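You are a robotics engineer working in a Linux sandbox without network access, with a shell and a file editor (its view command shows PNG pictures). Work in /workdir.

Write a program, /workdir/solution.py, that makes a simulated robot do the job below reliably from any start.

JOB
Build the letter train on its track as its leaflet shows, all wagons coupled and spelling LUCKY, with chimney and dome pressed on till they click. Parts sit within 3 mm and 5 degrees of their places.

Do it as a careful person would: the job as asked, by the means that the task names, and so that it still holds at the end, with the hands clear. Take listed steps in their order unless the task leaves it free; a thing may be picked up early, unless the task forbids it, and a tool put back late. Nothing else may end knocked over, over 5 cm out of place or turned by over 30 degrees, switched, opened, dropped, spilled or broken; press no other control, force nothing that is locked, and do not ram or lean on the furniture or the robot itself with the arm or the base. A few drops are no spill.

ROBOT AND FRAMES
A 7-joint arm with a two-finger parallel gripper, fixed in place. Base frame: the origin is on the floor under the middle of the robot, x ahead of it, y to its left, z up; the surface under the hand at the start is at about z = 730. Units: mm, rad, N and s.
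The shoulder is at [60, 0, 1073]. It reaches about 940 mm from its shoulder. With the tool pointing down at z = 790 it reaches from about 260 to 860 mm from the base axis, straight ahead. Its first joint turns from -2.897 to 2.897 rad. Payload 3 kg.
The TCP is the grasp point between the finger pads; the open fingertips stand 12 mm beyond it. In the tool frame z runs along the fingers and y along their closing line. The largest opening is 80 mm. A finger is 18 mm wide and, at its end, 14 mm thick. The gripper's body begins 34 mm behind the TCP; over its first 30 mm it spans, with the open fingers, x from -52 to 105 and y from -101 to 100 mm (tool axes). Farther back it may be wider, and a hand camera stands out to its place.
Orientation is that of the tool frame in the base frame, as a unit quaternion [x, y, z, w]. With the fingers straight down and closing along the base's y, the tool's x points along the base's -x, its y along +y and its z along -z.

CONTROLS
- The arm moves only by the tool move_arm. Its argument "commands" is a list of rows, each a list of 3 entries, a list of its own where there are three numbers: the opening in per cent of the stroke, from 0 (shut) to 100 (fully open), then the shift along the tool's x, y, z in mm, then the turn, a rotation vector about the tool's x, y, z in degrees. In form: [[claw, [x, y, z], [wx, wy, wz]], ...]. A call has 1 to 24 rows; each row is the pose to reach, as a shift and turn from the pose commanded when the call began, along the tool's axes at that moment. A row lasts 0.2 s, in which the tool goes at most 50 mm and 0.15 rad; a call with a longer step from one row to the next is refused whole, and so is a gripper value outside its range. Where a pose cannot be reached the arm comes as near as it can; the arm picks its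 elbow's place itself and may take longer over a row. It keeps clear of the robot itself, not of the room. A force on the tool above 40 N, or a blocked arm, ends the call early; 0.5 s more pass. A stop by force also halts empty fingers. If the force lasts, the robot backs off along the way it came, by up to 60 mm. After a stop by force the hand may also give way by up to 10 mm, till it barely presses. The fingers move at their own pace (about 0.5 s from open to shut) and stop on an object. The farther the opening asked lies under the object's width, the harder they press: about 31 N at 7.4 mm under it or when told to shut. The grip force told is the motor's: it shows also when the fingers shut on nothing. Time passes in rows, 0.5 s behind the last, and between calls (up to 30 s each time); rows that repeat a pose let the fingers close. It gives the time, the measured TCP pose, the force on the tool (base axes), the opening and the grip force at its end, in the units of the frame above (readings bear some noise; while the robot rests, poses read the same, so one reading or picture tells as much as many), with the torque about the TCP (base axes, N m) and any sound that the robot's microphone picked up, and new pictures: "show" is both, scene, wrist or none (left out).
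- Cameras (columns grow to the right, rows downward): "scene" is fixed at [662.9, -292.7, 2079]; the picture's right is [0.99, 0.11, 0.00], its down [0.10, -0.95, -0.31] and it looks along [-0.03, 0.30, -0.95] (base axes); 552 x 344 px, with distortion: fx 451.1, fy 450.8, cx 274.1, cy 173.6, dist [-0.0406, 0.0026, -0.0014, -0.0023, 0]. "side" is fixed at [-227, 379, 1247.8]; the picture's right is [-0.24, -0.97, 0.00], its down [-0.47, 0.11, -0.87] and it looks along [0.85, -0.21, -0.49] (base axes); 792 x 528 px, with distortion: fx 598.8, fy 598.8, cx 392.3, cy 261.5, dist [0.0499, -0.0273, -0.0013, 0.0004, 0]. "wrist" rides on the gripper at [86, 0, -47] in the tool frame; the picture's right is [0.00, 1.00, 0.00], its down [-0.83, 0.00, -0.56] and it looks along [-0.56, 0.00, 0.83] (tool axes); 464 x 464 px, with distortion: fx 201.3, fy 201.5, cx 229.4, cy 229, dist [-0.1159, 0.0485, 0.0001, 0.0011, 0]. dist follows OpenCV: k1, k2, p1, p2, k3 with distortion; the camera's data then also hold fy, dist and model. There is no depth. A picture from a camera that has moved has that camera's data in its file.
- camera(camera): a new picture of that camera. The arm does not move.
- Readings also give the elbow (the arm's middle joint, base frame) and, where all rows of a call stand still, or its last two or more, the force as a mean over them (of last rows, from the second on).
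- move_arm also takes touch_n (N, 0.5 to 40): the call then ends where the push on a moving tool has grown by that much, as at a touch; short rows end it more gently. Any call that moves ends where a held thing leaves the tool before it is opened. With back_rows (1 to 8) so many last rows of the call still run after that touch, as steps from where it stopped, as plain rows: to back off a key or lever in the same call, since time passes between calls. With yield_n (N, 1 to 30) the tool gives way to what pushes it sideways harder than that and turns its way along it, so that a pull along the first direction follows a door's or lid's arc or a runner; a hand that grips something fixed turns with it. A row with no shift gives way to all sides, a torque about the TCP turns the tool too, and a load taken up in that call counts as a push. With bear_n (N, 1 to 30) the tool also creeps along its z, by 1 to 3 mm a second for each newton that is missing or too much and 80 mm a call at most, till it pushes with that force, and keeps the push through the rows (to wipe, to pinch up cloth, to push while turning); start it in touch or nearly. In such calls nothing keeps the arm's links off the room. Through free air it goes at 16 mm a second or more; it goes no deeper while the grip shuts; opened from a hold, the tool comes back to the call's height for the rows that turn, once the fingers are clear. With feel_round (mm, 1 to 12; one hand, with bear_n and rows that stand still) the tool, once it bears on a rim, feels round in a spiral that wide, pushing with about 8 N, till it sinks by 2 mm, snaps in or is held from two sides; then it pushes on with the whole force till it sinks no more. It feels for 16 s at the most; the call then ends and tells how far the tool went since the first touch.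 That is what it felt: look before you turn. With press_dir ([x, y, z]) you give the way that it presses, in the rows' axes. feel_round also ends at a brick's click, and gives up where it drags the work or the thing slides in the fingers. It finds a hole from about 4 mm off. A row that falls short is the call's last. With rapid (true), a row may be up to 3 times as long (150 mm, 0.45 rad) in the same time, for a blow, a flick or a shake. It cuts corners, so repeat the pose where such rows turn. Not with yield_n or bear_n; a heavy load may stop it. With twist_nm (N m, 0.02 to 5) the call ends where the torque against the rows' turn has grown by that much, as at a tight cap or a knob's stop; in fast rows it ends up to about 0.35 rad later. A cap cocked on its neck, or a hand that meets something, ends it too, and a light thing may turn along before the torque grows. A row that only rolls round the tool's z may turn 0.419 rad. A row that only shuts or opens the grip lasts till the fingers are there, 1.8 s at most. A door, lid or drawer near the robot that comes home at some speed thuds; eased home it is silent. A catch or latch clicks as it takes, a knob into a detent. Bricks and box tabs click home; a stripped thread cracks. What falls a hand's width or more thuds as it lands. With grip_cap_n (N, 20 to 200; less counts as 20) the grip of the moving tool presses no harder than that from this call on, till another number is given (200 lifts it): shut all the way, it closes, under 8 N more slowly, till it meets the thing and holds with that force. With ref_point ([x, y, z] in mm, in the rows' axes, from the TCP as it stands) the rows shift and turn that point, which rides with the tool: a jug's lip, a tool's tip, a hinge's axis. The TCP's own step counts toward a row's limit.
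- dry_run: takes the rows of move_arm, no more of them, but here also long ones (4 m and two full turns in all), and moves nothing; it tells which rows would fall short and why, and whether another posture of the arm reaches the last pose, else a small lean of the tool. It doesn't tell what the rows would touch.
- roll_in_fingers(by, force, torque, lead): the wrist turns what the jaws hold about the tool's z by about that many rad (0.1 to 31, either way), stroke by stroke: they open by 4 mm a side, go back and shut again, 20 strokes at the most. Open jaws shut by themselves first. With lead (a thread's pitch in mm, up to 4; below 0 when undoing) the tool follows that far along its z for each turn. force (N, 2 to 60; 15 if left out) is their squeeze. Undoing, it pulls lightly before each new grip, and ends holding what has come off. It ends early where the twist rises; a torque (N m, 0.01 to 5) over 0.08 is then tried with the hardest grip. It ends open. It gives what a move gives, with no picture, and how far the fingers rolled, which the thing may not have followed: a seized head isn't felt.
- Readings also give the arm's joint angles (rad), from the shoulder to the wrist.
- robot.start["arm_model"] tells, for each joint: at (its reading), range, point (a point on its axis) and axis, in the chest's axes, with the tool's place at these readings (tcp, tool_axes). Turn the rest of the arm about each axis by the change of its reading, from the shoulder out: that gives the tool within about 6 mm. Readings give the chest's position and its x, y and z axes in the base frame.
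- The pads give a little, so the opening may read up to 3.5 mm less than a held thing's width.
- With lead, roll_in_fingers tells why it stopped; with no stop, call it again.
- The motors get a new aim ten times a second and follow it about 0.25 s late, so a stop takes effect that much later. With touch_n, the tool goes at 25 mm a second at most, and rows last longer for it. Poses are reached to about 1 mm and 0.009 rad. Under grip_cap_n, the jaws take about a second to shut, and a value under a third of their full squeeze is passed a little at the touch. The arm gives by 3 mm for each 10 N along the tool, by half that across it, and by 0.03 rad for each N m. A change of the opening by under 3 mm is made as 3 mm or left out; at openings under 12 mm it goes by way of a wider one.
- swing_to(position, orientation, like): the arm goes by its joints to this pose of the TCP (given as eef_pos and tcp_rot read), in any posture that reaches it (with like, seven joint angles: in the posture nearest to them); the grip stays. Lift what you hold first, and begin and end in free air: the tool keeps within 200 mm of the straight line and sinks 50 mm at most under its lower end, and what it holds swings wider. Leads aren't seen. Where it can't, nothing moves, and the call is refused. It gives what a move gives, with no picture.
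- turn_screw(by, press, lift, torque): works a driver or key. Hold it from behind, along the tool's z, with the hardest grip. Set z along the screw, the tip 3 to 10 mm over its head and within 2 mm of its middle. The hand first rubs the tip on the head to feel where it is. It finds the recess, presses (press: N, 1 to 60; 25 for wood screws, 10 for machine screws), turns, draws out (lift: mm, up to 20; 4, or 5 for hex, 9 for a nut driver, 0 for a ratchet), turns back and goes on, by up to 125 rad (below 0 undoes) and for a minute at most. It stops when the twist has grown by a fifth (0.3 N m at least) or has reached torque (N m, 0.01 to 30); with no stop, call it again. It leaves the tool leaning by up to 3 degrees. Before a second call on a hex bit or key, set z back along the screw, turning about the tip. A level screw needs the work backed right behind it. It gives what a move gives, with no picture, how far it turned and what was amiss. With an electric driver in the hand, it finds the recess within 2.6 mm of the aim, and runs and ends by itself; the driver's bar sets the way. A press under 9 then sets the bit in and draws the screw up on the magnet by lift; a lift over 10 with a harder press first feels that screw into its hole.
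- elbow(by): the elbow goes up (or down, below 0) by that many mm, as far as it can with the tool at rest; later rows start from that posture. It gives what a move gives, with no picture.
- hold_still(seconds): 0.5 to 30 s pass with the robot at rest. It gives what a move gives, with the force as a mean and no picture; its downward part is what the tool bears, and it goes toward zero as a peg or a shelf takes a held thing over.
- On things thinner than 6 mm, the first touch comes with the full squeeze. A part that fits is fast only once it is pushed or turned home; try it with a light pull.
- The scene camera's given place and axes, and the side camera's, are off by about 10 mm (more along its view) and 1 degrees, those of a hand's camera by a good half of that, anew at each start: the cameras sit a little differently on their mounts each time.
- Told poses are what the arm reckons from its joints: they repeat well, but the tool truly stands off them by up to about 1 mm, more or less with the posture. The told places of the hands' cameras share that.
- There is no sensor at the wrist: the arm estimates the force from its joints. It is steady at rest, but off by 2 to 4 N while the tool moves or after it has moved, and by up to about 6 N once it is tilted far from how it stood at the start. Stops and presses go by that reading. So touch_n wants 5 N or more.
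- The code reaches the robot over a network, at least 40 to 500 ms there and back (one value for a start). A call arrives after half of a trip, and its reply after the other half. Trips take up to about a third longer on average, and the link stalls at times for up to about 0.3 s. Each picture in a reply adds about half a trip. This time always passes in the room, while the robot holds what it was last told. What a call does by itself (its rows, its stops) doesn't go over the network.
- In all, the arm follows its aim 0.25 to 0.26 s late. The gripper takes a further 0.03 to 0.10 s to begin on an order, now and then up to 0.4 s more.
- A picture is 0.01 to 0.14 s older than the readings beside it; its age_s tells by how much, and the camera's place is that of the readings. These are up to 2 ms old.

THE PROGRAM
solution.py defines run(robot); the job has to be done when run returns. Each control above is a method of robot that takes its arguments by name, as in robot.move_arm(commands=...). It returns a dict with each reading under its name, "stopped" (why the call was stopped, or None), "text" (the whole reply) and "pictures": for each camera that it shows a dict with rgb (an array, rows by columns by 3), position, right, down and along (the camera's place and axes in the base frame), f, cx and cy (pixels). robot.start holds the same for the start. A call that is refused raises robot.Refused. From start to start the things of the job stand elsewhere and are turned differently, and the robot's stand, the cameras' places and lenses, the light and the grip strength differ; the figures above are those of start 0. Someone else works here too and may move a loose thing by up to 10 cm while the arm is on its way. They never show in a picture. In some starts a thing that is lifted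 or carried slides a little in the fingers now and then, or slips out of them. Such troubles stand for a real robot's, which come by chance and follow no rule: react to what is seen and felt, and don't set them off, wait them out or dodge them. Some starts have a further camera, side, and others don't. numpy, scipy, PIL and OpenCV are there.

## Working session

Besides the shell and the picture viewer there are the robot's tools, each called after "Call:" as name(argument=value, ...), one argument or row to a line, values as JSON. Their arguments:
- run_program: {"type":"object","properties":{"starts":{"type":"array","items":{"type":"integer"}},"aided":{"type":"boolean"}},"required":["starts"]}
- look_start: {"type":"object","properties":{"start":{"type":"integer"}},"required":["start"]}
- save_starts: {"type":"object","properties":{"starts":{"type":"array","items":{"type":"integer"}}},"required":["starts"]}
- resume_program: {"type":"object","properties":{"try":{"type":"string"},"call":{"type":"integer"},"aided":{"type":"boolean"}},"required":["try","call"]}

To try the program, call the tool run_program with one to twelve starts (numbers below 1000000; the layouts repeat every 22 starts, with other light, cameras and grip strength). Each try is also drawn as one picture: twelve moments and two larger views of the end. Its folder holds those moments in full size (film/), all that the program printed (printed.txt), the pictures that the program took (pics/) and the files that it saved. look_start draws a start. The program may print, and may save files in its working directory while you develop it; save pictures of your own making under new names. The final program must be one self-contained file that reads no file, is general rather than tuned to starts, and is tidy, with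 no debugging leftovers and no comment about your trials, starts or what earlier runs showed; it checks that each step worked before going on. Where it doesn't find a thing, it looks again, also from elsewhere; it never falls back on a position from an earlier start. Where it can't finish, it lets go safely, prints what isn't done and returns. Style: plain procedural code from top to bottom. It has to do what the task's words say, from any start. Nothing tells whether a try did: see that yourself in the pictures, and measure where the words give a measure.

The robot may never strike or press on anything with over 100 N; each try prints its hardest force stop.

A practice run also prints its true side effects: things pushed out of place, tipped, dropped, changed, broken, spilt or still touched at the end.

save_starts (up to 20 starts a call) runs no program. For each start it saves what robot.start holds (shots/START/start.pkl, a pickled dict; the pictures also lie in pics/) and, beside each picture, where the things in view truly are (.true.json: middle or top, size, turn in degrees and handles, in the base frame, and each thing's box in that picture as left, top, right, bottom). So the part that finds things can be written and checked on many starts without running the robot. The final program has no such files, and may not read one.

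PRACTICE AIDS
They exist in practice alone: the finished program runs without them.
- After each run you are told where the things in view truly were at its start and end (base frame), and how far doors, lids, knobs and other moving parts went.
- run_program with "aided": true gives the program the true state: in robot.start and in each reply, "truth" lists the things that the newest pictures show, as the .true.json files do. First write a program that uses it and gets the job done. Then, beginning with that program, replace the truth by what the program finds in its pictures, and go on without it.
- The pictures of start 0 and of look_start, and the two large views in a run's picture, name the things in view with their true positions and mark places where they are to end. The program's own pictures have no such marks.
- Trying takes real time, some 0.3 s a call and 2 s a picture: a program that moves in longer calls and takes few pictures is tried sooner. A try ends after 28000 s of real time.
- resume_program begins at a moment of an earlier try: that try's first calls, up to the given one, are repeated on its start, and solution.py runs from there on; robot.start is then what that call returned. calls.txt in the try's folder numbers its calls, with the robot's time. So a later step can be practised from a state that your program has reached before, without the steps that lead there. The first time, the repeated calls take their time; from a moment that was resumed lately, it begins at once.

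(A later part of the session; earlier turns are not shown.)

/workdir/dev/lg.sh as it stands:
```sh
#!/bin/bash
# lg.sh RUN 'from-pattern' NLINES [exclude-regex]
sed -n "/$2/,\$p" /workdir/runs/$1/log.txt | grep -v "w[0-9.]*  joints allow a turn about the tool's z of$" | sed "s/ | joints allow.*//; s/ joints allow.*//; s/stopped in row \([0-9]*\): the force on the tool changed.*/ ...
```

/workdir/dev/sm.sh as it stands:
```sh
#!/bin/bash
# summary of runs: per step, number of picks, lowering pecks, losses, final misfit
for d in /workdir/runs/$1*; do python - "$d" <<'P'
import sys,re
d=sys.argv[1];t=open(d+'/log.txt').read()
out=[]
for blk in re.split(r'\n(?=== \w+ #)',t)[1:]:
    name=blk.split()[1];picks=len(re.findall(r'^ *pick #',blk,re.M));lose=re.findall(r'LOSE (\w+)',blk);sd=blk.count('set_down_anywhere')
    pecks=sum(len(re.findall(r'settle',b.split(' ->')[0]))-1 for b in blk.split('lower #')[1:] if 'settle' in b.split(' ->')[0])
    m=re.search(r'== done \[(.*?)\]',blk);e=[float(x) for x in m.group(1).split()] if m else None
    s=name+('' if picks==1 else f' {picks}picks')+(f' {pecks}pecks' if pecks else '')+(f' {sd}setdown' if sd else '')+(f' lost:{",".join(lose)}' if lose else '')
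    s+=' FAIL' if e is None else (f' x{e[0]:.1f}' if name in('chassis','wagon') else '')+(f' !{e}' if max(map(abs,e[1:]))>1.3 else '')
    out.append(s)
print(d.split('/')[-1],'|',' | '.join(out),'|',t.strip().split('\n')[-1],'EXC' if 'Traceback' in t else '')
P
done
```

Call:
run_program(
  starts=[24,27,30,33,35,40,42,43],
)

```text
start 24: the program ran to its end; ended at 1418 s after 642 calls; force stops 0; side effects: none; picture: runs/022_start24/film.png
truly, at the start (base frame, mm): display track middle [651.0, 381.0, 753.0], turned -47.0 degrees; engine chassis middle [296.0, 432.0, 761.0], turned -65.0 degrees; engine boiler middle [280.0, 569.0, 765.0], turned -48.0 degrees; engine cab middle [348.0, 494.0, 768.0], turned -48.0 degrees; cab roof middle [509.0, 331.0, 740.0], turned -46.0 degrees; train wagon middle [491.0, 135.0, 761.0], turned 77.0 degrees; red letter middle [696.0, 113.0, 768.0], turned -45.0 degrees; train wagon middle [579.0, 101.0, 761.0], turned 45.0 degrees; orange letter middle [864.0, 84.0, 761.0], turned 35.0 degrees; train wagon middle [632.0, 48.0, 761.0], turned 45.0 degrees; yellow letter middle [843.0, -92.0, 738.0], turned 4.0 degrees; train wagon middle [713.0, -51.0, 761.0], turned -136.0 degrees; green letter middle [597.0, 211.0, 768.0], turned -45.0 degrees; train wagon middle [761.0, -106.0, 752.0], turned -149.0 degrees; purple letter middle [647.0, 162.0, 768.0], turned -45.0 degrees; engine chimney middle [319.0, 275.0, 739.0], turned -180.0 degrees
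truly, at the end (base frame, mm): display track middle [651.0, 381.0, 753.0], turned -47.0 degrees; engine chassis middle [532.0, 509.0, 762.0], turned -47.0 degrees; engine boiler middle [513.0, 530.0, 794.0], turned -47.0 degrees; engine cab middle [549.0, 491.0, 797.0], turned -47.0 degrees; cab roof middle [549.0, 491.0, 830.0], turned 133.0 degrees; train wagon middle [744.0, 281.0, 762.0], turned -47.0 degrees; red letter middle [594.0, 443.0, 797.0], turned -47.0 degrees; train wagon middle [693.0, 335.0, 762.0], turned -47.0 degrees; orange letter middle [644.0, 388.0, 797.0], turned -47.0 degrees; train wagon middle [643.0, 389.0, 762.0], turned -47.0 degrees; yellow letter middle [694.0, 334.0, 797.0], turned -47.0 degrees; train wagon middle [593.0, 444.0, 762.0], turned -47.0 degrees; green letter middle [745.0, 280.0, 797.0], turned -47.0 degrees; train wagon middle [795.0, 226.0, 762.0], turned -47.0 degrees; purple letter middle [796.0, 225.0, 797.0], turned 133.0 degrees; engine chimney middle [502.0, 542.0, 829.0], turned 27.0 degrees
The train is built.

start 27: the program ran to its end; ended at 2544 s after 1077 calls; force stops 0; side effects: none; picture: runs/022_start27/film.png
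truly, at the start (base frame, mm): display track middle [262.0, 735.0, 753.0], turned -1.0 degrees; engine chassis middle [-85.0, 471.0, 761.0], turned -135.0 degrees; engine boiler middle [-76.0, 574.0, 765.0], turned 6.0 degrees; engine cab middle [25.0, 585.0, 768.0], turned 6.0 degrees; cab roof middle [115.0, 595.0, 749.0], turned 6.0 degrees; train wagon middle [319.0, 484.0, 761.0], turned -70.0 degrees; red letter middle [485.0, 595.0, 768.0], turned 0.0 degrees; train wagon middle [410.0, 504.0, 761.0], turned 90.0 degrees; orange letter middle [609.0, 682.0, 761.0], turned -153.0 degrees; train wagon middle [485.0, 504.0, 761.0], turned 90.0 degrees; yellow letter middle [555.0, 595.0, 768.0], turned 0.0 degrees; train wagon middle [564.0, 462.0, 761.0], turned -125.0 degrees; green letter middle [345.0, 595.0, 768.0], turned 0.0 degrees; train wagon middle [667.0, 518.0, 761.0], turned -129.0 degrees; purple letter middle [415.0, 595.0, 768.0], turned 0.0 degrees; engine chimney middle [136.0, 437.0, 744.0], turned -40.0 degrees
truly, at the end (base frame, mm): display track middle [263.0, 734.0, 753.0], turned -1.0 degrees; engine chassis middle [89.0, 737.0, 762.0], turned -1.0 degrees; engine boiler middle [60.0, 737.0, 794.0], turned -1.0 degrees; engine cab middle [113.0, 736.0, 797.0], turned 179.0 degrees; cab roof middle [112.0, 736.0, 830.0], turned 179.0 degrees; train wagon middle [398.0, 733.0, 762.0], turned 0.0 degrees; red letter middle [485.0, 595.0, 768.0], turned 0.0 degrees; train wagon middle [324.0, 734.0, 762.0], turned 0.0 degrees; orange letter middle [609.0, 682.0, 761.0], turned -153.0 degrees; train wagon middle [177.0, 735.0, 762.0], turned -1.0 degrees; yellow letter middle [555.0, 595.0, 768.0], turned 0.0 degrees; train wagon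 middle [251.0, 734.0, 762.0], turned 0.0 degrees; green letter middle [345.0, 595.0, 768.0], turned 0.0 degrees; train wagon middle [473.0, 732.0, 762.0], turned -1.0 degrees; purple letter middle [415.0, 595.0, 768.0], turned 0.0 degrees; engine chimney middle [147.0, 67.0, 55.0], turned 42.0 degrees
Not done: L, K, Y, C, dome, U, chimney

start 30: the program ran to its end; ended at 2088 s after 1039 calls; force stops 1, the hardest at 40 N; side effects: none; picture: runs/022_start30/film.png
truly, at the start (base frame, mm): display track middle [427.0, 741.0, 753.0], turned -176.0 degrees; engine chassis middle [-28.0, 474.0, 761.0], turned -96.0 degrees; engine boiler middle [-71.0, 588.0, 765.0], turned -4.0 degrees; engine cab middle [30.0, 580.0, 768.0], turned -4.0 degrees; cab roof middle [120.0, 574.0, 749.0], turned -4.0 degrees; train wagon middle [272.0, 469.0, 752.0], turned -88.0 degrees; red letter middle [464.0, 563.0, 768.0], turned 1.0 degrees; train wagon middle [391.0, 471.0, 761.0], turned 91.0 degrees; orange letter middle [696.0, 439.0, 761.0], turned -151.0 degrees; train wagon middle [472.0, 495.0, 761.0], turned 79.0 degrees; yellow letter middle [534.0, 564.0, 768.0], turned 1.0 degrees; train wagon middle [566.0, 465.0, 761.0], turned 25.0 degrees; green letter middle [371.0, 639.0, 761.0], turned 12.0 degrees; train wagon middle [701.0, 522.0, 744.0], turned 133.0 degrees; purple letter middle [394.0, 562.0, 768.0], turned 1.0 degrees; engine chimney middle [136.0, 458.0, 756.0], turned 120.0 degrees
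truly, at the end (base frame, mm): display track middle [428.0, 742.0, 753.0], turned -175.0 degrees; engine chassis middle [599.0, 756.0, 762.0], turned -175.0 degrees; engine boiler middle [627.0, 758.0, 794.0], turned -176.0 degrees; engine cab middle [574.0, 754.0, 797.0], turned -175.0 degrees; cab roof middle [574.0, 754.0, 830.0], turned -175.0 degrees; train wagon middle [289.0, 732.0, 762.0], turned -175.0 degrees; red letter middle [510.0, 749.0, 797.0], turned -176.0 degrees; train wagon middle [511.0, 749.0, 762.0], turned -176.0 degrees; orange letter middle [437.0, 744.0, 797.0], turned -176.0 degrees; train wagon middle [438.0, 744.0, 762.0], turned -176.0 degrees; yellow letter middle [362.0, 738.0, 797.0], turned -176.0 degrees; train wagon middle [364.0, 738.0, 762.0], turned -176.0 degrees; green letter middle [287.0, 732.0, 797.0], turned -175.0 degrees; train wagon middle [214.0, 726.0, 762.0], turned -176.0 degrees; purple letter middle [213.0, 726.0, 797.0], turned -176.0 degrees; engine chimney middle [643.0, 759.0, 829.0], turned -16.0 degrees
The train is built.

start 33: the program ran to its end; ended at 973 s after 468 calls; force stops 0; side effects: none; picture: runs/022_start33/film.png
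truly, at the start (base frame, mm): display track middle [726.0, 428.0, 753.0], turned -42.0 degrees; engine chassis middle [432.0, 444.0, 761.0], turned 125.0 degrees; engine boiler middle [425.0, 562.0, 765.0], turned -45.0 degrees; engine cab middle [497.0, 490.0, 768.0], turned -45.0 degrees; cab roof middle [579.0, 318.0, 742.0], turned 78.0 degrees; train wagon middle [630.0, 243.0, 761.0], turned 72.0 degrees; red letter middle [799.0, 184.0, 768.0], turned -45.0 degrees; train wagon middle [657.0, 146.0, 761.0], turned -143.0 degrees; orange letter middle [857.0, -74.0, 761.0], turned -130.0 degrees; train wagon middle [734.0, 119.0, 761.0], turned 45.0 degrees; yellow letter middle [849.0, 134.0, 768.0], turned -45.0 degrees; train wagon middle [948.0, 121.0, 751.0], turned -117.0 degrees; green letter middle [700.0, 283.0, 768.0], turned -45.0 degrees; train wagon middle [757.0, 18.0, 753.0], turned 148.0 degrees; purple letter middle [750.0, 233.0, 768.0], turned -45.0 degrees; engine chimney middle [358.0, 389.0, 739.0], turned -129.0 degrees
truly, at the end (base frame, mm): display track middle [585.0, 557.0, 753.0], turned -42.0 degrees; engine chassis middle [457.0, 675.0, 762.0], turned -43.0 degrees; engine boiler middle [425.0, 562.0, 765.0], turned -45.0 degrees; engine cab middle [497.0, 490.0, 768.0], turned -45.0 degrees; cab roof middle [579.0, 318.0, 742.0], turned 78.0 degrees; train wagon middle [578.0, 564.0, 762.0], turned -43.0 degrees; red letter middle [799.0, 184.0, 768.0], turned -45.0 degrees; train wagon middle [633.0, 514.0, 762.0], turned -42.0 degrees; orange letter middle [857.0, -74.0, 761.0], turned -130.0 degrees; train wagon middle [522.0, 615.0, 762.0], turned -42.0 degrees; yellow letter middle [492.0, 334.0, 755.0], turned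 -135.0 degrees; train wagon middle [1031.0, 101.0, 744.0], turned 57.0 degrees; green letter middle [700.0, 283.0, 768.0], turned -45.0 degrees; train wagon middle [687.0, 465.0, 762.0], turned -42.0 degrees; purple letter middle [749.0, 233.0, 768.0], turned -45.0 degrees; engine chimney middle [358.0, 389.0, 739.0], turned -129.0 degrees
Not done: the track is not back in its place.
Not done: cab, L, boiler, K, wagon, Y, C, dome, U, roof, chimney

start 35: the program ran to its end; ended at 1601 s after 784 calls; force stops 0; side effects: none; picture: runs/022_start35/film.png
truly, at the start (base frame, mm): display track middle [744.0, 358.0, 753.0], turned -43.0 degrees; engine chassis middle [383.0, 369.0, 761.0], turned 43.0 degrees; engine boiler middle [425.0, 485.0, 765.0], turned -42.0 degrees; engine cab middle [501.0, 417.0, 768.0], turned -42.0 degrees; cab roof middle [568.0, 358.0, 749.0], turned -42.0 degrees; train wagon middle [584.0, 159.0, 761.0], turned -9.0 degrees; red letter middle [799.0, 113.0, 768.0], turned -45.0 degrees; train wagon middle [681.0, 102.0, 761.0], turned 45.0 degrees; orange letter middle [898.0, 14.0, 768.0], turned -45.0 degrees; train wagon middle [734.0, 49.0, 761.0], turned 45.0 degrees; yellow letter middle [949.0, 93.0, 761.0], turned -77.0 degrees; train wagon middle [798.0, -93.0, 752.0], turned 136.0 degrees; green letter middle [700.0, 212.0, 768.0], turned -45.0 degrees; train wagon middle [932.0, -73.0, 744.0], turned 26.0 degrees; purple letter middle [762.0, 254.0, 749.0], turned -43.0 degrees; engine chimney middle [456.0, 543.0, 744.0], turned 89.0 degrees
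truly, at the end (base frame, mm): display track middle [744.0, 357.0, 753.0], turned -43.0 degrees; engine chassis middle [616.0, 478.0, 762.0], turned -44.0 degrees; engine boiler middle [596.0, 497.0, 794.0], turned -44.0 degrees; engine cab middle [634.0, 461.0, 797.0], turned -44.0 degrees; cab roof middle [633.0, 461.0, 830.0], turned -44.0 degrees; train wagon middle [736.0, 366.0, 762.0], turned -43.0 degrees; red letter middle [683.0, 416.0, 797.0], turned -43.0 degrees; train wagon middle [682.0, 417.0, 762.0], turned -43.0 degrees; orange letter middle [737.0, 365.0, 797.0], turned -43.0 degrees; train wagon middle [789.0, 315.0, 762.0], turned -43.0 degrees; yellow letter middle [790.0, 314.0, 797.0], turned -43.0 degrees; train wagon middle [842.0, 265.0, 762.0], turned -44.0 degrees; green letter middle [843.0, 264.0, 797.0], turned -44.0 degrees; train wagon middle [896.0, 214.0, 762.0], turned -43.0 degrees; purple letter middle [897.0, 213.0, 797.0], turned -43.0 degrees; engine chimney middle [584.0, 509.0, 829.0], turned 126.0 degrees
The train is built.

start 40: the program ran to its end; ended at 1406 s after 684 calls; force stops 0; side effects: none; picture: runs/022_start40/film.png
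truly, at the start (base frame, mm): display track middle [651.0, 443.0, 753.0], turned -46.0 degrees; engine chassis middle [301.0, 429.0, 761.0], turned 66.0 degrees; engine boiler middle [302.0, 670.0, 746.0], turned -158.0 degrees; engine cab middle [431.0, 481.0, 768.0], turned -45.0 degrees; cab roof middle [580.0, 373.0, 740.0], turned 32.0 degrees; train wagon middle [555.0, 252.0, 761.0], turned -90.0 degrees; red letter middle [803.0, 210.0, 753.0], turned -37.0 degrees; train wagon middle [595.0, 161.0, 761.0], turned -141.0 degrees; orange letter middle [940.0, 101.0, 761.0], turned -50.0 degrees; train wagon middle [664.0, 119.0, 761.0], turned 45.0 degrees; yellow letter middle [879.0, 140.0, 761.0], turned -88.0 degrees; train wagon middle [717.0, 66.0, 761.0], turned 45.0 degrees; green letter middle [629.0, 283.0, 768.0], turned -45.0 degrees; train wagon middle [811.0, -17.0, 753.0], turned -84.0 degrees; purple letter middle [679.0, 233.0, 768.0], turned -45.0 degrees; engine chimney middle [314.0, 549.0, 756.0], turned 130.0 degrees
truly, at the end (base frame, mm): display track middle [651.0, 443.0, 753.0], turned -46.0 degrees; engine chassis middle [529.0, 571.0, 762.0], turned -46.0 degrees; engine boiler middle [509.0, 591.0, 794.0], turned -46.0 degrees; engine cab middle [546.0, 554.0, 797.0], turned -46.0 degrees; cab roof middle [546.0, 553.0, 830.0], turned 134.0 degrees; train wagon middle [746.0, 345.0, 762.0], turned -46.0 degrees; red letter middle [592.0, 505.0, 797.0], turned -47.0 degrees; train wagon middle [642.0, 452.0, 762.0], turned -46.0 degrees; orange letter middle [643.0, 451.0, 797.0], turned -46.0 degrees; train wagon middle [591.0, 506.0, 762.0], turned -47.0 degrees; yellow letter middle [695.0, 398.0, 797.0], turned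 -45.0 degrees; train wagon middle [694.0, 399.0, 762.0], turned -46.0 degrees; green letter middle [747.0, 344.0, 797.0], turned -46.0 degrees; train wagon middle [798.0, 291.0, 762.0], turned -46.0 degrees; purple letter middle [799.0, 291.0, 797.0], turned 134.0 degrees; engine chimney middle [498.0, 603.0, 829.0], turned 132.0 degrees
Not done: chassis, cab, L, boiler, K, wagon, wagon, wagon, wagon, wagon, Y, C, dome, U, roof, chimney

start 42: the program ran to its end; ended at 1380 s after 675 calls; force stops 0; side effects: none; picture: runs/022_start42/film.png
truly, at the start (base frame, mm): display track middle [624.0, 337.0, 753.0], turned -46.0 degrees; engine chassis middle [127.0, 405.0, 752.0], turned 140.0 degrees; engine boiler middle [268.0, 482.0, 765.0], turned -42.0 degrees; engine cab middle [344.0, 414.0, 768.0], turned -42.0 degrees; cab roof middle [457.0, 247.0, 740.0], turned 54.0 degrees; train wagon middle [436.0, 116.0, 752.0], turned 155.0 degrees; red letter middle [658.0, 113.0, 768.0], turned -45.0 degrees; train wagon middle [540.0, 102.0, 761.0], turned 45.0 degrees; orange letter middle [711.0, -116.0, 761.0], turned 44.0 degrees; train wagon middle [596.0, 20.0, 761.0], turned -105.0 degrees; yellow letter middle [707.0, 64.0, 768.0], turned -45.0 degrees; train wagon middle [830.0, 58.0, 744.0], turned -92.0 degrees; green letter middle [559.0, 212.0, 768.0], turned -45.0 degrees; train wagon middle [680.0, -53.0, 761.0], turned -161.0 degrees; purple letter middle [650.0, 223.0, 750.0], turned 135.0 degrees; engine chimney middle [293.0, 379.0, 756.0], turned 25.0 degrees
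truly, at the end (base frame, mm): display track middle [624.0, 337.0, 753.0], turned -46.0 degrees; engine chassis middle [505.0, 462.0, 762.0], turned -46.0 degrees; engine boiler middle [486.0, 483.0, 794.0], turned -46.0 degrees; engine cab middle [522.0, 445.0, 797.0], turned -46.0 degrees; cab roof middle [522.0, 445.0, 830.0], turned -46.0 degrees; train wagon middle [719.0, 238.0, 762.0], turned -46.0 degrees; red letter middle [567.0, 397.0, 797.0], turned -47.0 degrees; train wagon middle [616.0, 344.0, 762.0], turned -46.0 degrees; orange letter middle [617.0, 343.0, 797.0], turned -46.0 degrees; train wagon middle [565.0, 398.0, 762.0], turned -47.0 degrees; yellow letter middle [669.0, 290.0, 797.0], turned -46.0 degrees; train wagon middle [770.0, 185.0, 762.0], turned -46.0 degrees; green letter middle [721.0, 237.0, 797.0], turned -46.0 degrees; train wagon middle [668.0, 291.0, 762.0], turned -46.0 degrees; purple letter middle [771.0, 184.0, 797.0], turned 134.0 degrees; engine chimney middle [474.0, 495.0, 829.0], turned -150.0 degrees
The train is built.

start 43: the program ran to its end; ended at 1393 s after 683 calls; force stops 0; side effects: none; picture: runs/022_start43/film.png
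truly, at the start (base frame, mm): display track middle [589.0, 460.0, 753.0], turned -49.0 degrees; engine chassis middle [181.0, 480.0, 755.0], turned -95.0 degrees; engine boiler middle [326.0, 526.0, 765.0], turned -47.0 degrees; engine cab middle [396.0, 452.0, 768.0], turned -47.0 degrees; cab roof middle [481.0, 262.0, 740.0], turned 121.0 degrees; train wagon middle [517.0, 200.0, 761.0], turned 52.0 degrees; red letter middle [693.0, 148.0, 768.0], turned -45.0 degrees; train wagon middle [575.0, 137.0, 761.0], turned 45.0 degrees; orange letter middle [825.0, 144.0, 761.0], turned 4.0 degrees; train wagon middle [599.0, 33.0, 753.0], turned -32.0 degrees; yellow letter middle [742.0, 99.0, 768.0], turned -45.0 degrees; train wagon middle [718.0, -88.0, 753.0], turned -133.0 degrees; green letter middle [655.0, 291.0, 750.0], turned 125.0 degrees; train wagon middle [885.0, 71.0, 744.0], turned 135.0 degrees; purple letter middle [643.0, 198.0, 768.0], turned -45.0 degrees; engine chimney middle [282.0, 422.0, 756.0], turned -169.0 degrees
truly, at the end (base frame, mm): display track middle [589.0, 460.0, 753.0], turned -49.0 degrees; engine chassis middle [475.0, 591.0, 762.0], turned -49.0 degrees; engine boiler middle [456.0, 612.0, 794.0], turned -49.0 degrees; engine cab middle [491.0, 573.0, 797.0], turned -48.0 degrees; cab roof middle [491.0, 574.0, 830.0], turned 132.0 degrees; train wagon middle [583.0, 469.0, 762.0], turned -49.0 degrees; red letter middle [534.0, 523.0, 797.0], turned -48.0 degrees; train wagon middle [533.0, 524.0, 762.0], turned -48.0 degrees; orange letter middle [584.0, 468.0, 797.0], turned 131.0 degrees; train wagon middle [680.0, 357.0, 762.0], turned -48.0 degrees; yellow letter middle [632.0, 412.0, 797.0], turned -50.0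 degrees; train wagon middle [631.0, 413.0, 762.0], turned -49.0 degrees; green letter middle [681.0, 357.0, 797.0], turned -48.0 degrees; train wagon middle [729.0, 302.0, 762.0], turned -49.0 degrees; purple letter middle [730.0, 301.0, 797.0], turned -49.0 degrees; engine chimney middle [445.0, 625.0, 829.0], turned 172.0 degrees
The train is built.
```

```bash
cd /workdir; cp solution.py dev/sol_022.py; dev/sm.sh 022; grep -h REVIEW runs/022*/log.txt | cut -c1-620
```

```text
022_start24 | chassis x-0.3 | wagon x0.3 | wagon x-0.7 | wagon x-0.7 | wagon x-0.5 | wagon x-0.1 | boiler | cab | roof | chimney | dome | L | U | C 3picks | K | Y | END t1418 real 1768 cpu 183 rss 361 
022_start27 | chassis 2picks lost:chassis x0.3 | wagon x0.5 | wagon x0.0 | wagon x-0.8 | wagon x-1.0 | wagon x0.9 | boiler | cab | roof | chimney 2picks lost:chimney,chimney,chimney,chimney FAIL | chimney 0picks lost:chimney,chimney,chimney,chimney,chimney FAIL | chimney 0picks lost:chimney,chimney,chimney,chimney,chimney FAIL | chimney 0picks lost:chimney FAIL | END t2544 real 3169 cpu 400 rss 360 
022_start30 | chassis 2picks x1.3 | wagon x-0.6 | wagon x-0.9 | wagon 3pecks x0.3 | wagon x0.7 | wagon x-0.3 | boiler | cab | roof | chimney 4picks FAIL | chimney 0picks | dome | L | U | C | K | Y | END t2088 real 2711 cpu 205 rss 360 
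022_start33 | chassis x-0.6 | wagon 1pecks x-0.7 | wagon x-0.9 | wagon x-0.1 | wagon 2pecks x-0.1 | wagon 2picks lost:wagon FAIL | wagon 0picks FAIL | wagon 0picks FAIL | wagon 0picks FAIL | END t973 real 1245 cpu 186 rss 364 
022_start35 | chassis x0.5 | wagon x-0.3 | wagon x-0.1 | wagon x-0.7 | wagon x-1.9 | wagon 2picks x-0.1 | boiler | cab | roof | chimney | dome | L 3picks 1setdown lost:L | U | C | K | Y | END t1601 real 1918 cpu 182 rss 366 
022_start40 | chassis x0.3 | wagon x-0.1 | wagon x0.1 | wagon x-0.9 | wagon x-0.7 | wagon x0.4 | boiler 2picks | cab | roof | chimney | dome 3picks | L | U | C | K | Y lost:chassis | END t1406 real 1773 cpu 196 rss 361 
022_start42 | chassis x1.3 | wagon x1.0 | wagon x0.0 | wagon x0.7 | wagon x0.8 | wagon x0.4 | boiler | cab | roof | chimney | dome 3picks | L | U | C | K | Y 2picks 1pecks | END t1380 real 1775 cpu 192 rss 360 
022_start43 | chassis lost:chassis x0.4 | wagon 1pecks x-0.8 | wagon 1pecks x-0.6 | wagon 1pecks x-0.2 | wagon x-0.3 | wagon x-0.4 | boiler 2picks 1setdown | cab | roof | chimney | dome 2picks | L | U | C | K 2picks | Y | END t1393 real 1733 cpu 187 rss 362 
REVIEW chassis True [-0.3 -0.6 -0.1] | wagon True [-0.3 -0.1 -0.4] | wagon True [-0.5 -0.8 -0.4] | wagon True [-0.5 -0.7 -0.6] | wagon True [-0.3 -0.1 -0.6] | wagon True [ 0.7 -0.  -0.7] | boiler True [0.3 1.4 0.2] | cab True [-0.3  0.4 -0.5] | roof True [-0.1 -0.   1.1] | chimney True [-0.   1.1  0.6] | dome True [0.2 0.9 0.7] | L True [-0.2  0.3  0.6] | U True [0.3 0.2 0.5] | C True [-0.  -0.1  0.6] | K True [-0.1  0.3  0.6] | Y True [0.3 0.3 0.7]
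REVIEW chassis True [ 0.6  0.  -0.1] | wagon True [ 0.2 -0.5  0.1] | wagon True [-0.3 -0.7  0.1] | wagon True [-0.7 -0.5  0. ] | wagon True [ 0.3 -0.2  0.1] | wagon True [ 1.2 -0.  -0.1] | boiler True [-0.2  0.3  0.3] | cab True [ 0.4 -0.1  0.1] | roof True [-0.2 -0.   1.6] | chimney False  | dome False [ 208.2 -268.1  -64.2] | L False [ 411.2 -133.9  -28.3] | U False [459.6 -47.4 -36.4] | C False [ 333.  -136.2  -29.6] | K False [  48.  -138.3  -29.5] | Y False [  43.7 -137.4  -28.7]
REVIEW chassis True [ 0.9  0.7 -0.4] | wagon True [ 0.2 -0.5 -0.2] | wagon True [-0.2 -0.5 -0.1] | wagon True [-0.8 -0.3 -0.1] | wagon True [ 0.2 -0.1 -0. ] | wagon True [ 1.1 -0.2 -0.2] | boiler True [-0.2 -0.4  0.4] | cab True [-0.1 -0.1  0.3] | roof True [-0.1 -0.2  1.3] | chimney False  | dome False [ 209.1 -266.9  -65.4] | L False [ 411.  -134.2  -28.9] | U False [459.4 -48.6 -35.9] | C False [ 332.9 -136.4  -29.2] | K False [  48.  -138.3  -29.2] | Y False [  44.  -136.9  -29.9]
REVIEW chassis True [ 0.6  0.5 -0.4] | wagon True [ 0.1 -0.7 -0.4] | wagon True [-0.3 -0.8 -0.3] | wagon True [-0.7 -0.4 -0.4] | wagon True [ 0.2 -0.  -0.5] | wagon True [ 1.3  0.1 -0.5] | boiler True [ 0.4 -0.1  0.5] | cab True [ 0.5 -0.8 -0. ] | roof True [-0.  -0.2  1.7] | chimney False  | dome False [ 207.9 -267.5  -67.1] | L False [ 411.2 -133.7  -29.5] | U False [459.6 -47.9 -36.4] | C False [ 333.2 -135.6  -30. ] | K False [  48.1 -138.3  -29.5] | Y False [  44.1 -137.   -29.3]
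REVIEW chassis True [0.6 0.4 0.3] | wagon True [ 0.2 -0.4 -0.1] | wagon True [-0.1 -0.7 -0.1] | wagon True [-0.6 -0.4 -0. ] | wagon True [ 0.4 -0.2  0.1] | wagon True [ 1.2 -0.1 -0. ] | boiler True [-0.2  0.5 -0.3] | cab True [ 1.2 -0.5 -0.6] | roof True [ 0.3 -0.5  2.2] | chimney False  | dome False [ 207.2 -269.   -64.7] | L False [ 411.2 -133.9  -28.3] | U False [459.5 -47.6 -36.4] | C False [ 332.9 -136.3  -30. ] | K False [  48.2 -138.1  -30.2] | Y False [  43.8 -137.2  -29.5]
REVIEW chassis True [-1.3 -0.6 -0.1] | wagon True [-2.2 -0.8 -0.2] | wagon True [-1.1 -0.6 -0.3] | wagon True [-0.2 -0.6 -0.3] | wagon True [ 0.6 -0.5 -0.3] | wagon True [ 0.  -0.6 -0.4] | boiler True [-0.1 -0.1  0.1] | cab True [-0.5 -0.  -0.1] | roof True [0.  0.3 1.2] | chimney False [-0.6  0.8  1.7] | dome False [367.9  74.6 -81.7] | L False [-178.4  181.2  -30.5] | U False [-476.   320.9  -36.3] | C False [-399.2  183.9  -29. ] | K False [-314.9  100.6  -35.4] | Y False [-407.7  175.6  -27.4]
REVIEW chassis True [1.4 0.7 0.6] | wagon True [ 0.6 -0.5  0.6] | wagon True [-0.3 -0.3  0.1] | wagon True [ 0.4 -0.4 -0.1] | wagon True [ 1.5 -0.4  0.3] | wagon True [ 2.5 -0.6  0. ] | boiler True [2.2 0.9 0.8] | cab True [ 0.5 -0.2 -1.4] | roof True [-0.8 -0.3  1.2] | chimney True [-0.9 -1.1 -0.1] | dome True [-1.  -1.4  0.2] | L True [-2.3  0.1 -0.5] | U True [0.2 0.  0.4] | C True [ 0.3 -0.1  0.9] | K True [0.4 0.  0.5] | Y True [-0.5  0.1  1. ]
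REVIEW chassis True [-0.8  0.3  0.1] | wagon True [-0.2  0.3 -0.1] | wagon True [ 0.8  0.3 -0. ] | wagon True [ 1.1  0.5 -0.3] | wagon True [ 0.3  0.9 -0.3] | wagon False [425.5 -33.2 -18.3] | boiler False [  81.7 -104.7  -29. ] | cab False [ 130.6 -108.4  -28.4] | roof False [-178.7   64.7  -60. ] | chimney False [ 104.7 -168.   -48.2] | dome False [-13.9 -46.9 -38.1] | L False [ 492.6 -135.4  -29. ] | U False [ 639.1 -274.7  -37.1] | C False [  -5.8 -226.9  -19. ] | K False [ 130.5 -125.7  -28.6] | Y False [-42.6 309.4  -8.8]
REVIEW chassis True [-0.6  0.1 -0.2] | wagon True [-0.2  0.4 -0.2] | wagon True [ 0.9  0.3 -0.2] | wagon True [ 1.3  0.5 -0.4] | wagon True [ 0.3  0.7 -0.3] | wagon False [425.5 -33.4 -18.4] | boiler False [  81.9 -104.3  -30.4] | cab False [ 130.7 -107.8  -30.7] | roof False [-178.7   64.7  -60. ] | chimney False [ 104.7 -168.   -48.2] | dome False [-13.9 -46.9 -38.1] | L False [ 492.4 -136.2  -27.3] | U False [ 639.2 -274.1  -38.1] | C False [  -6.  -226.9  -19.1] | K False [ 130.5 -125.7  -28.8] | Y False [-42.6 309.5  -8.6]
REVIEW chassis True [-0.6  0.3 -0.2] | wagon True [-0.2  0.4 -0.2] | wagon True [ 0.9  0.3 -0.2] | wagon True [ 1.3  0.5 -0.3] | wagon True [ 0.4  0.9 -0.2] | wagon False [425.6 -33.  -18.2] | boiler False [  81.8 -104.6  -29.2] | cab False [ 130.7 -108.1  -29.3] | roof False [-178.7   64.7  -60. ] | chimney False [ 104.7 -168.   -48.2] | dome False [-13.9 -46.9 -38.1] | L False [ 492.5 -135.7  -27.9] | U False [ 639.1 -274.5  -37.6] | C False [  -5.9 -226.9  -19.3] | K False [ 130.4 -125.8  -28.4] | Y False [-43.  309.5  -8.7]
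REVIEW chassis True [-0.4 -0.1 -0.1] | wagon True [-0.3  0.4  0.1] | wagon True [0.7 0.4 0. ] | wagon True [ 1.1  0.7 -0.3] | wagon True [ 0.3  1.  -0.2] | wagon False [425.4 -33.4 -18. ] | boiler False [  81.7 -104.   -31.7] | cab False [ 130.6 -107.5  -32.2] | roof False [-178.7   64.7  -60. ] | chimney False [ 104.7 -168.   -48.2] | dome False [-13.9 -46.9 -38.1] | L False [ 492.6 -135.7  -28.7] | U False [ 639.4 -274.2  -37.1] | C False [  -5.7 -227.   -18.9] | K False [ 130.5 -125.8  -28.6] | Y False [-42.8 309.3  -8.9]
REVIEW chassis True [-2.4 -0.1  0.1] | wagon True [-2.1  0.8 -0.3] | wagon True [-1.5  0.7 -0.1] | wagon True [-2.  -0.1 -0.4] | wagon True [-2.6 -0.5 -0.2] | wagon True [-2.6 -0.4 -0.3] | boiler True [ 0.4 -0.5  0.4] | cab True [-0.6 -0.4 -0. ] | roof True [-0.2 -0.1  1. ] | chimney True [-0.1 -0.   0.3] | dome True [-0.1 -0.1  0.7] | L True [-0.2  0.   0.8] | U True [-0.4  0.1  0.4] | C True [-0.3  0.1  0.8] | K True [-0.4  0.3  0.5] | Y True [-0.2  0.1  0.6]
REVIEW chassis False  | wagon False [-2.1  0.2  0.1] | wagon False [-1.5 -0.5 -0.2] | wagon False [-1.1 -0.1 -0.1] | wagon False [-0.2  0.  -0. ] | wagon False [ 0.3  0.  -0.1] | boiler False  | cab False  | roof False [ 0.2 -0.   1.1] | chimney False [-0.2 -0.6  0.6] | dome False [0.3 0.1 0.7] | L False [-0.2  0.4  0.5] | U False [-0.2  0.   0.5] | C False [-0.2  0.   0.6] | K False [0.3 0.1 0.6] | Y False [0.2 0.3 0.5]
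REVIEW chassis True [ 1.7  0.8 -0. ] | wagon True [ 0.9 -0.2 -0.3] | wagon True [ 0.6  0.1 -0.1] | wagon True [ 1.3  0.6 -0.3] | wagon True [ 1.1  0.7 -0.1] | wagon True [0.4 1.1 0.1] | boiler True [0.1 0.4 0.3] | cab True [-0.5  0.6 -0.5] | roof True [ 0.2 -0.3  1.5] | chimney True [-0.   0.1  0.8] | dome True [-0.1  0.1  1.1] | L True [0.1 0.2 0.8] | U True [ 0.1 -0.1  0.5] | C True [ 0.2 -0.1  0.9] | K True [0.3 0.3 0.7] | Y True [0.3 0.1 0.8]
REVIEW chassis True [-0.3  0.9 -0.2] | wagon True [-0.5  0.3 -0.2] | wagon True [ 0.3  1.  -0.1] | wagon True [ 0.3  0.1 -0.1] | wagon True [0.1 0.4 0.1] | wagon True [0.2 0.3 0. ] | boiler True [ 0.1 -0.4  0.2] | cab True [-0.5  0.1  0. ] | roof True [-0.   0.3  1.2] | chimney True [-0.2  0.1  0.6] | dome True [-0.3 -0.1  0.8] | L True [-0.1  0.1  0.8] | U True [0.2 0.1 0.7] | C True [-0.2  0.1  0.7] | K True [0.  0.3 0.5] | Y True [0.  0.1 0.6]
```

```bash
cd /workdir; dev/lg.sh 022_start27 '== chimney' 60 'settle\|travel'; echo; dev/lg.sh 022_start40 '^review' 30 'settle\|travel'
```

```text
== chimney #353 t796 real 1014
  examine chimney #353
    refit chimney pic115x3 m112 p0.93 s0.95 e0.77 [-0.33  0.28 -0.43] [ 0.1 -0.2  3.2]
   -> True [136.4 436.7 744.5] up [ 0. -0. -1.] [-0.33  0.28 -0.43] [ 0.1 -0.2  3.2]
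  plan chimney cost 15.6 y[0. 1. 0.] z[-0.5   0.    0.87] at[3.4 0.  2.6] w14.8 o24 tw0 lean 29 q[ 1.44  0.45  0.    2.4   2.51  0.26 -2.8 ]
  pick #359
    refit chimney pic116x1 m115 p0.95 s0.96 e0.76 [-0.5   0.32  0.88] [-0.1  0.   0. ]
    #364 t832 move_arm z783.1 F[-1.7 -1.6 -0.8] w23.8  out of reach, approached as far as the arm can: row 5 (row 5: joint 6 at its end (1 i
    #365 t834 move_arm z779.2 F[-1.6 -1.  -0.9] w23.8  out of reach, approached as far as the arm can: row 3 (row 3: joint 6 at its end (1 i
   -> False width 23.8 for 14.8
  examine chimney #366
    refit chimney pic119x3 m109 p0.93 s0.95 e0.75 [ 0.6  -0.51 -0.62] [ 0. -0.  2.]
   -> True [136.5 436.5 744.2] up [-0.  0. -1.] [ 0.61 -0.51 -0.62] [  0.   -0.  -89.6]
  plan chimney cost 15.6 y[0. 1. 0.] z[-0.26  0.    0.97] at[0.8 0.  7.5] w14.8 o26 tw0 lean 15 q[ 1.41  0.48 -0.    2.36 -0.11  0.56 -3.27]
  pick #374
    refit chimney pic120x1 m65 p0.06 s0.96 e1.03 [0.07 0.1  0.  ] [ 0.1  0.1 -0.1]
    #379 t880 move_arm z751.5 F[ 0.3 -0.3  0. ] w26.3  
   -> True width 15.1 for 14.8
    refit chimney pic121x1 m83 p0.95 s0.67 e0.92 [-0.15  0.51 -0.56] [ 0.2 -0.1 -0. ]
    refit chimney pic121x1 m84 p0.96 s0.67 e0.92 [-0.11  0.52 -0.6 ] [ 0.3 -0.1 -0.3]
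  in hand True [ 0.31 -0.47  0.5 ] [-0.2  0.1  0.1]
  place engine board [-149.  -79.   37.] up[ 0.9 -0.  -0.4] lean 53 q[ 2.22  0.64 -0.02  2.12 -0.94  1.12 -0.39]
  lower #382
    #383 t886 move_arm z790.3 F[ 0.8 -1.  -0.9] w0.0 stopped in row 4: the held thing left the tool; the commande heard: thud
    LOSE chimney
   -> False empty
  look_for #383
    #384 t888 move_arm z790.4 F[ 0.8  0.2 -0.1] w79.9  heard: thud
    #390 t901 swing_to z990.3 F[ 0.2 -1.1 -0.3] w79.9  
    search chimney None 
    #394 t910 swing_to z990.1 F[-1.1  0.   0.1] w79.9  
    search chimney None 
    search chimney None 
    search chimney None 
    search chimney m-66 p-0.36 s0.68 e0.13 (array([198., 493., 743.]), array([-0.01, -1.  , -0.04]))
    search chimney None 
    search chimney m-2 p-0.33 s0.52 e0.49 (array([463., 838., 770.]), array([-0.76,  0.17, -0.62]))
    search chimney m-5 p-1.00 s0.08 e0.35 (array([-26., 711., 767.]), array([ 0.05, -0.  ,  1.  ]))
    search chimney None 
    search chimney m-6 p0.26 s0.73 e0.23 (array([-150.,  585.,  741.]), array([ 0.17, -0.97,  0.16]))
    search chimney m-4 p0.35 s0.65 e0.26 (array([865., 580., 751.]), array([-0.58, -0.71, -0.39]))
    search chimney m14 p1.00 s0.00 e0.45 (array([612., 678., 745.]), array([-0.93,  0.21,  0.31]))
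    examine chimney #464
     -> True [622.  688.9 743.3] up [-0.05  0.12 -0.99] [-16.63   3.93   2.98] [96.6 53.2 61.6]
   -> True
  examine chimney #472
    refit chimney pic163x3 m2 p0.52 s0.06 e0.36 [-0.93 -0.77  1.03] [-3.7 -0.2  1.6]
    LOSE chimney
   -> False
  look_for #480
    search chimney m-13 p-0.46 s0.52 e0.37 (array([461., 845., 768.]), array([ 0.33, -0.56, -0.76]))
    search chimney m-9 p-0.37 s0.49 e0.37 (array([457., 845., 767.]), array([ 0.11,  0.86, -0.49]))
    search chimney m8 p-0.04 s0.00 e0.48 (array([617., 684., 744.]), array([0.97, 0.17, 0.18]))
    examine chimney #499
     -> True [616.2 682.1 741.7] up [ 0.26 -0.32  0.91] [-13.13  -7.32   8.18] [-12.   61.4  29.2]
   -> True
  examine chimney #507
    refit chimney pic178x3 m3 p0.72 s0.06 e0.36 [-1.35  1.73 -0.96] [ 4.5  4.6 -0.6]
    LOSE chimney
   -> False

review #652
  find_track #652
   -> True
  track moved [-0.18  0.03  0.  ] [-0.1  0.   0. ] at [  3.73 -10.07  -0.21] [ 0.   0.  -0.4]
  refit chassis pic198x8 m5 p0.22 s0.17 e0.32 [ 0.36 -0.25 -0.47] [-2.2 -0.7 -0.4]
  examine chassis #677
    refit chassis pic201x3 m34 p0.32 s0.25 e0.34 [0.32 0.06 0.37] [ 0.1 -0.9  0. ]
    LOSE chassis
   -> False
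 -> False
REVIEW chassis False  | wagon False [-2.1  0.2  0.1] | wagon False [-1.5 -0.5 -0.2] | wagon False [-1.1 -0.1 -0.1] | wagon False [-0.2  0.  
END t1406 real 1773 cpu 196 rss 361
```

```bash
cd /workdir && wc -l src/*
```

```text
   89 src/a_head.py
  238 src/b_models.py
   38 src/c1_camera.py
  118 src/c2_colour.py
   93 src/c3_edges.py
  192 src/c4_find.py
  255 src/d_arm.py
  195 src/e_look.py
  275 src/f_plan.py
  206 src/g_work.py
   95 src/h_track.py
  141 src/i_job.py
 1935 total
```

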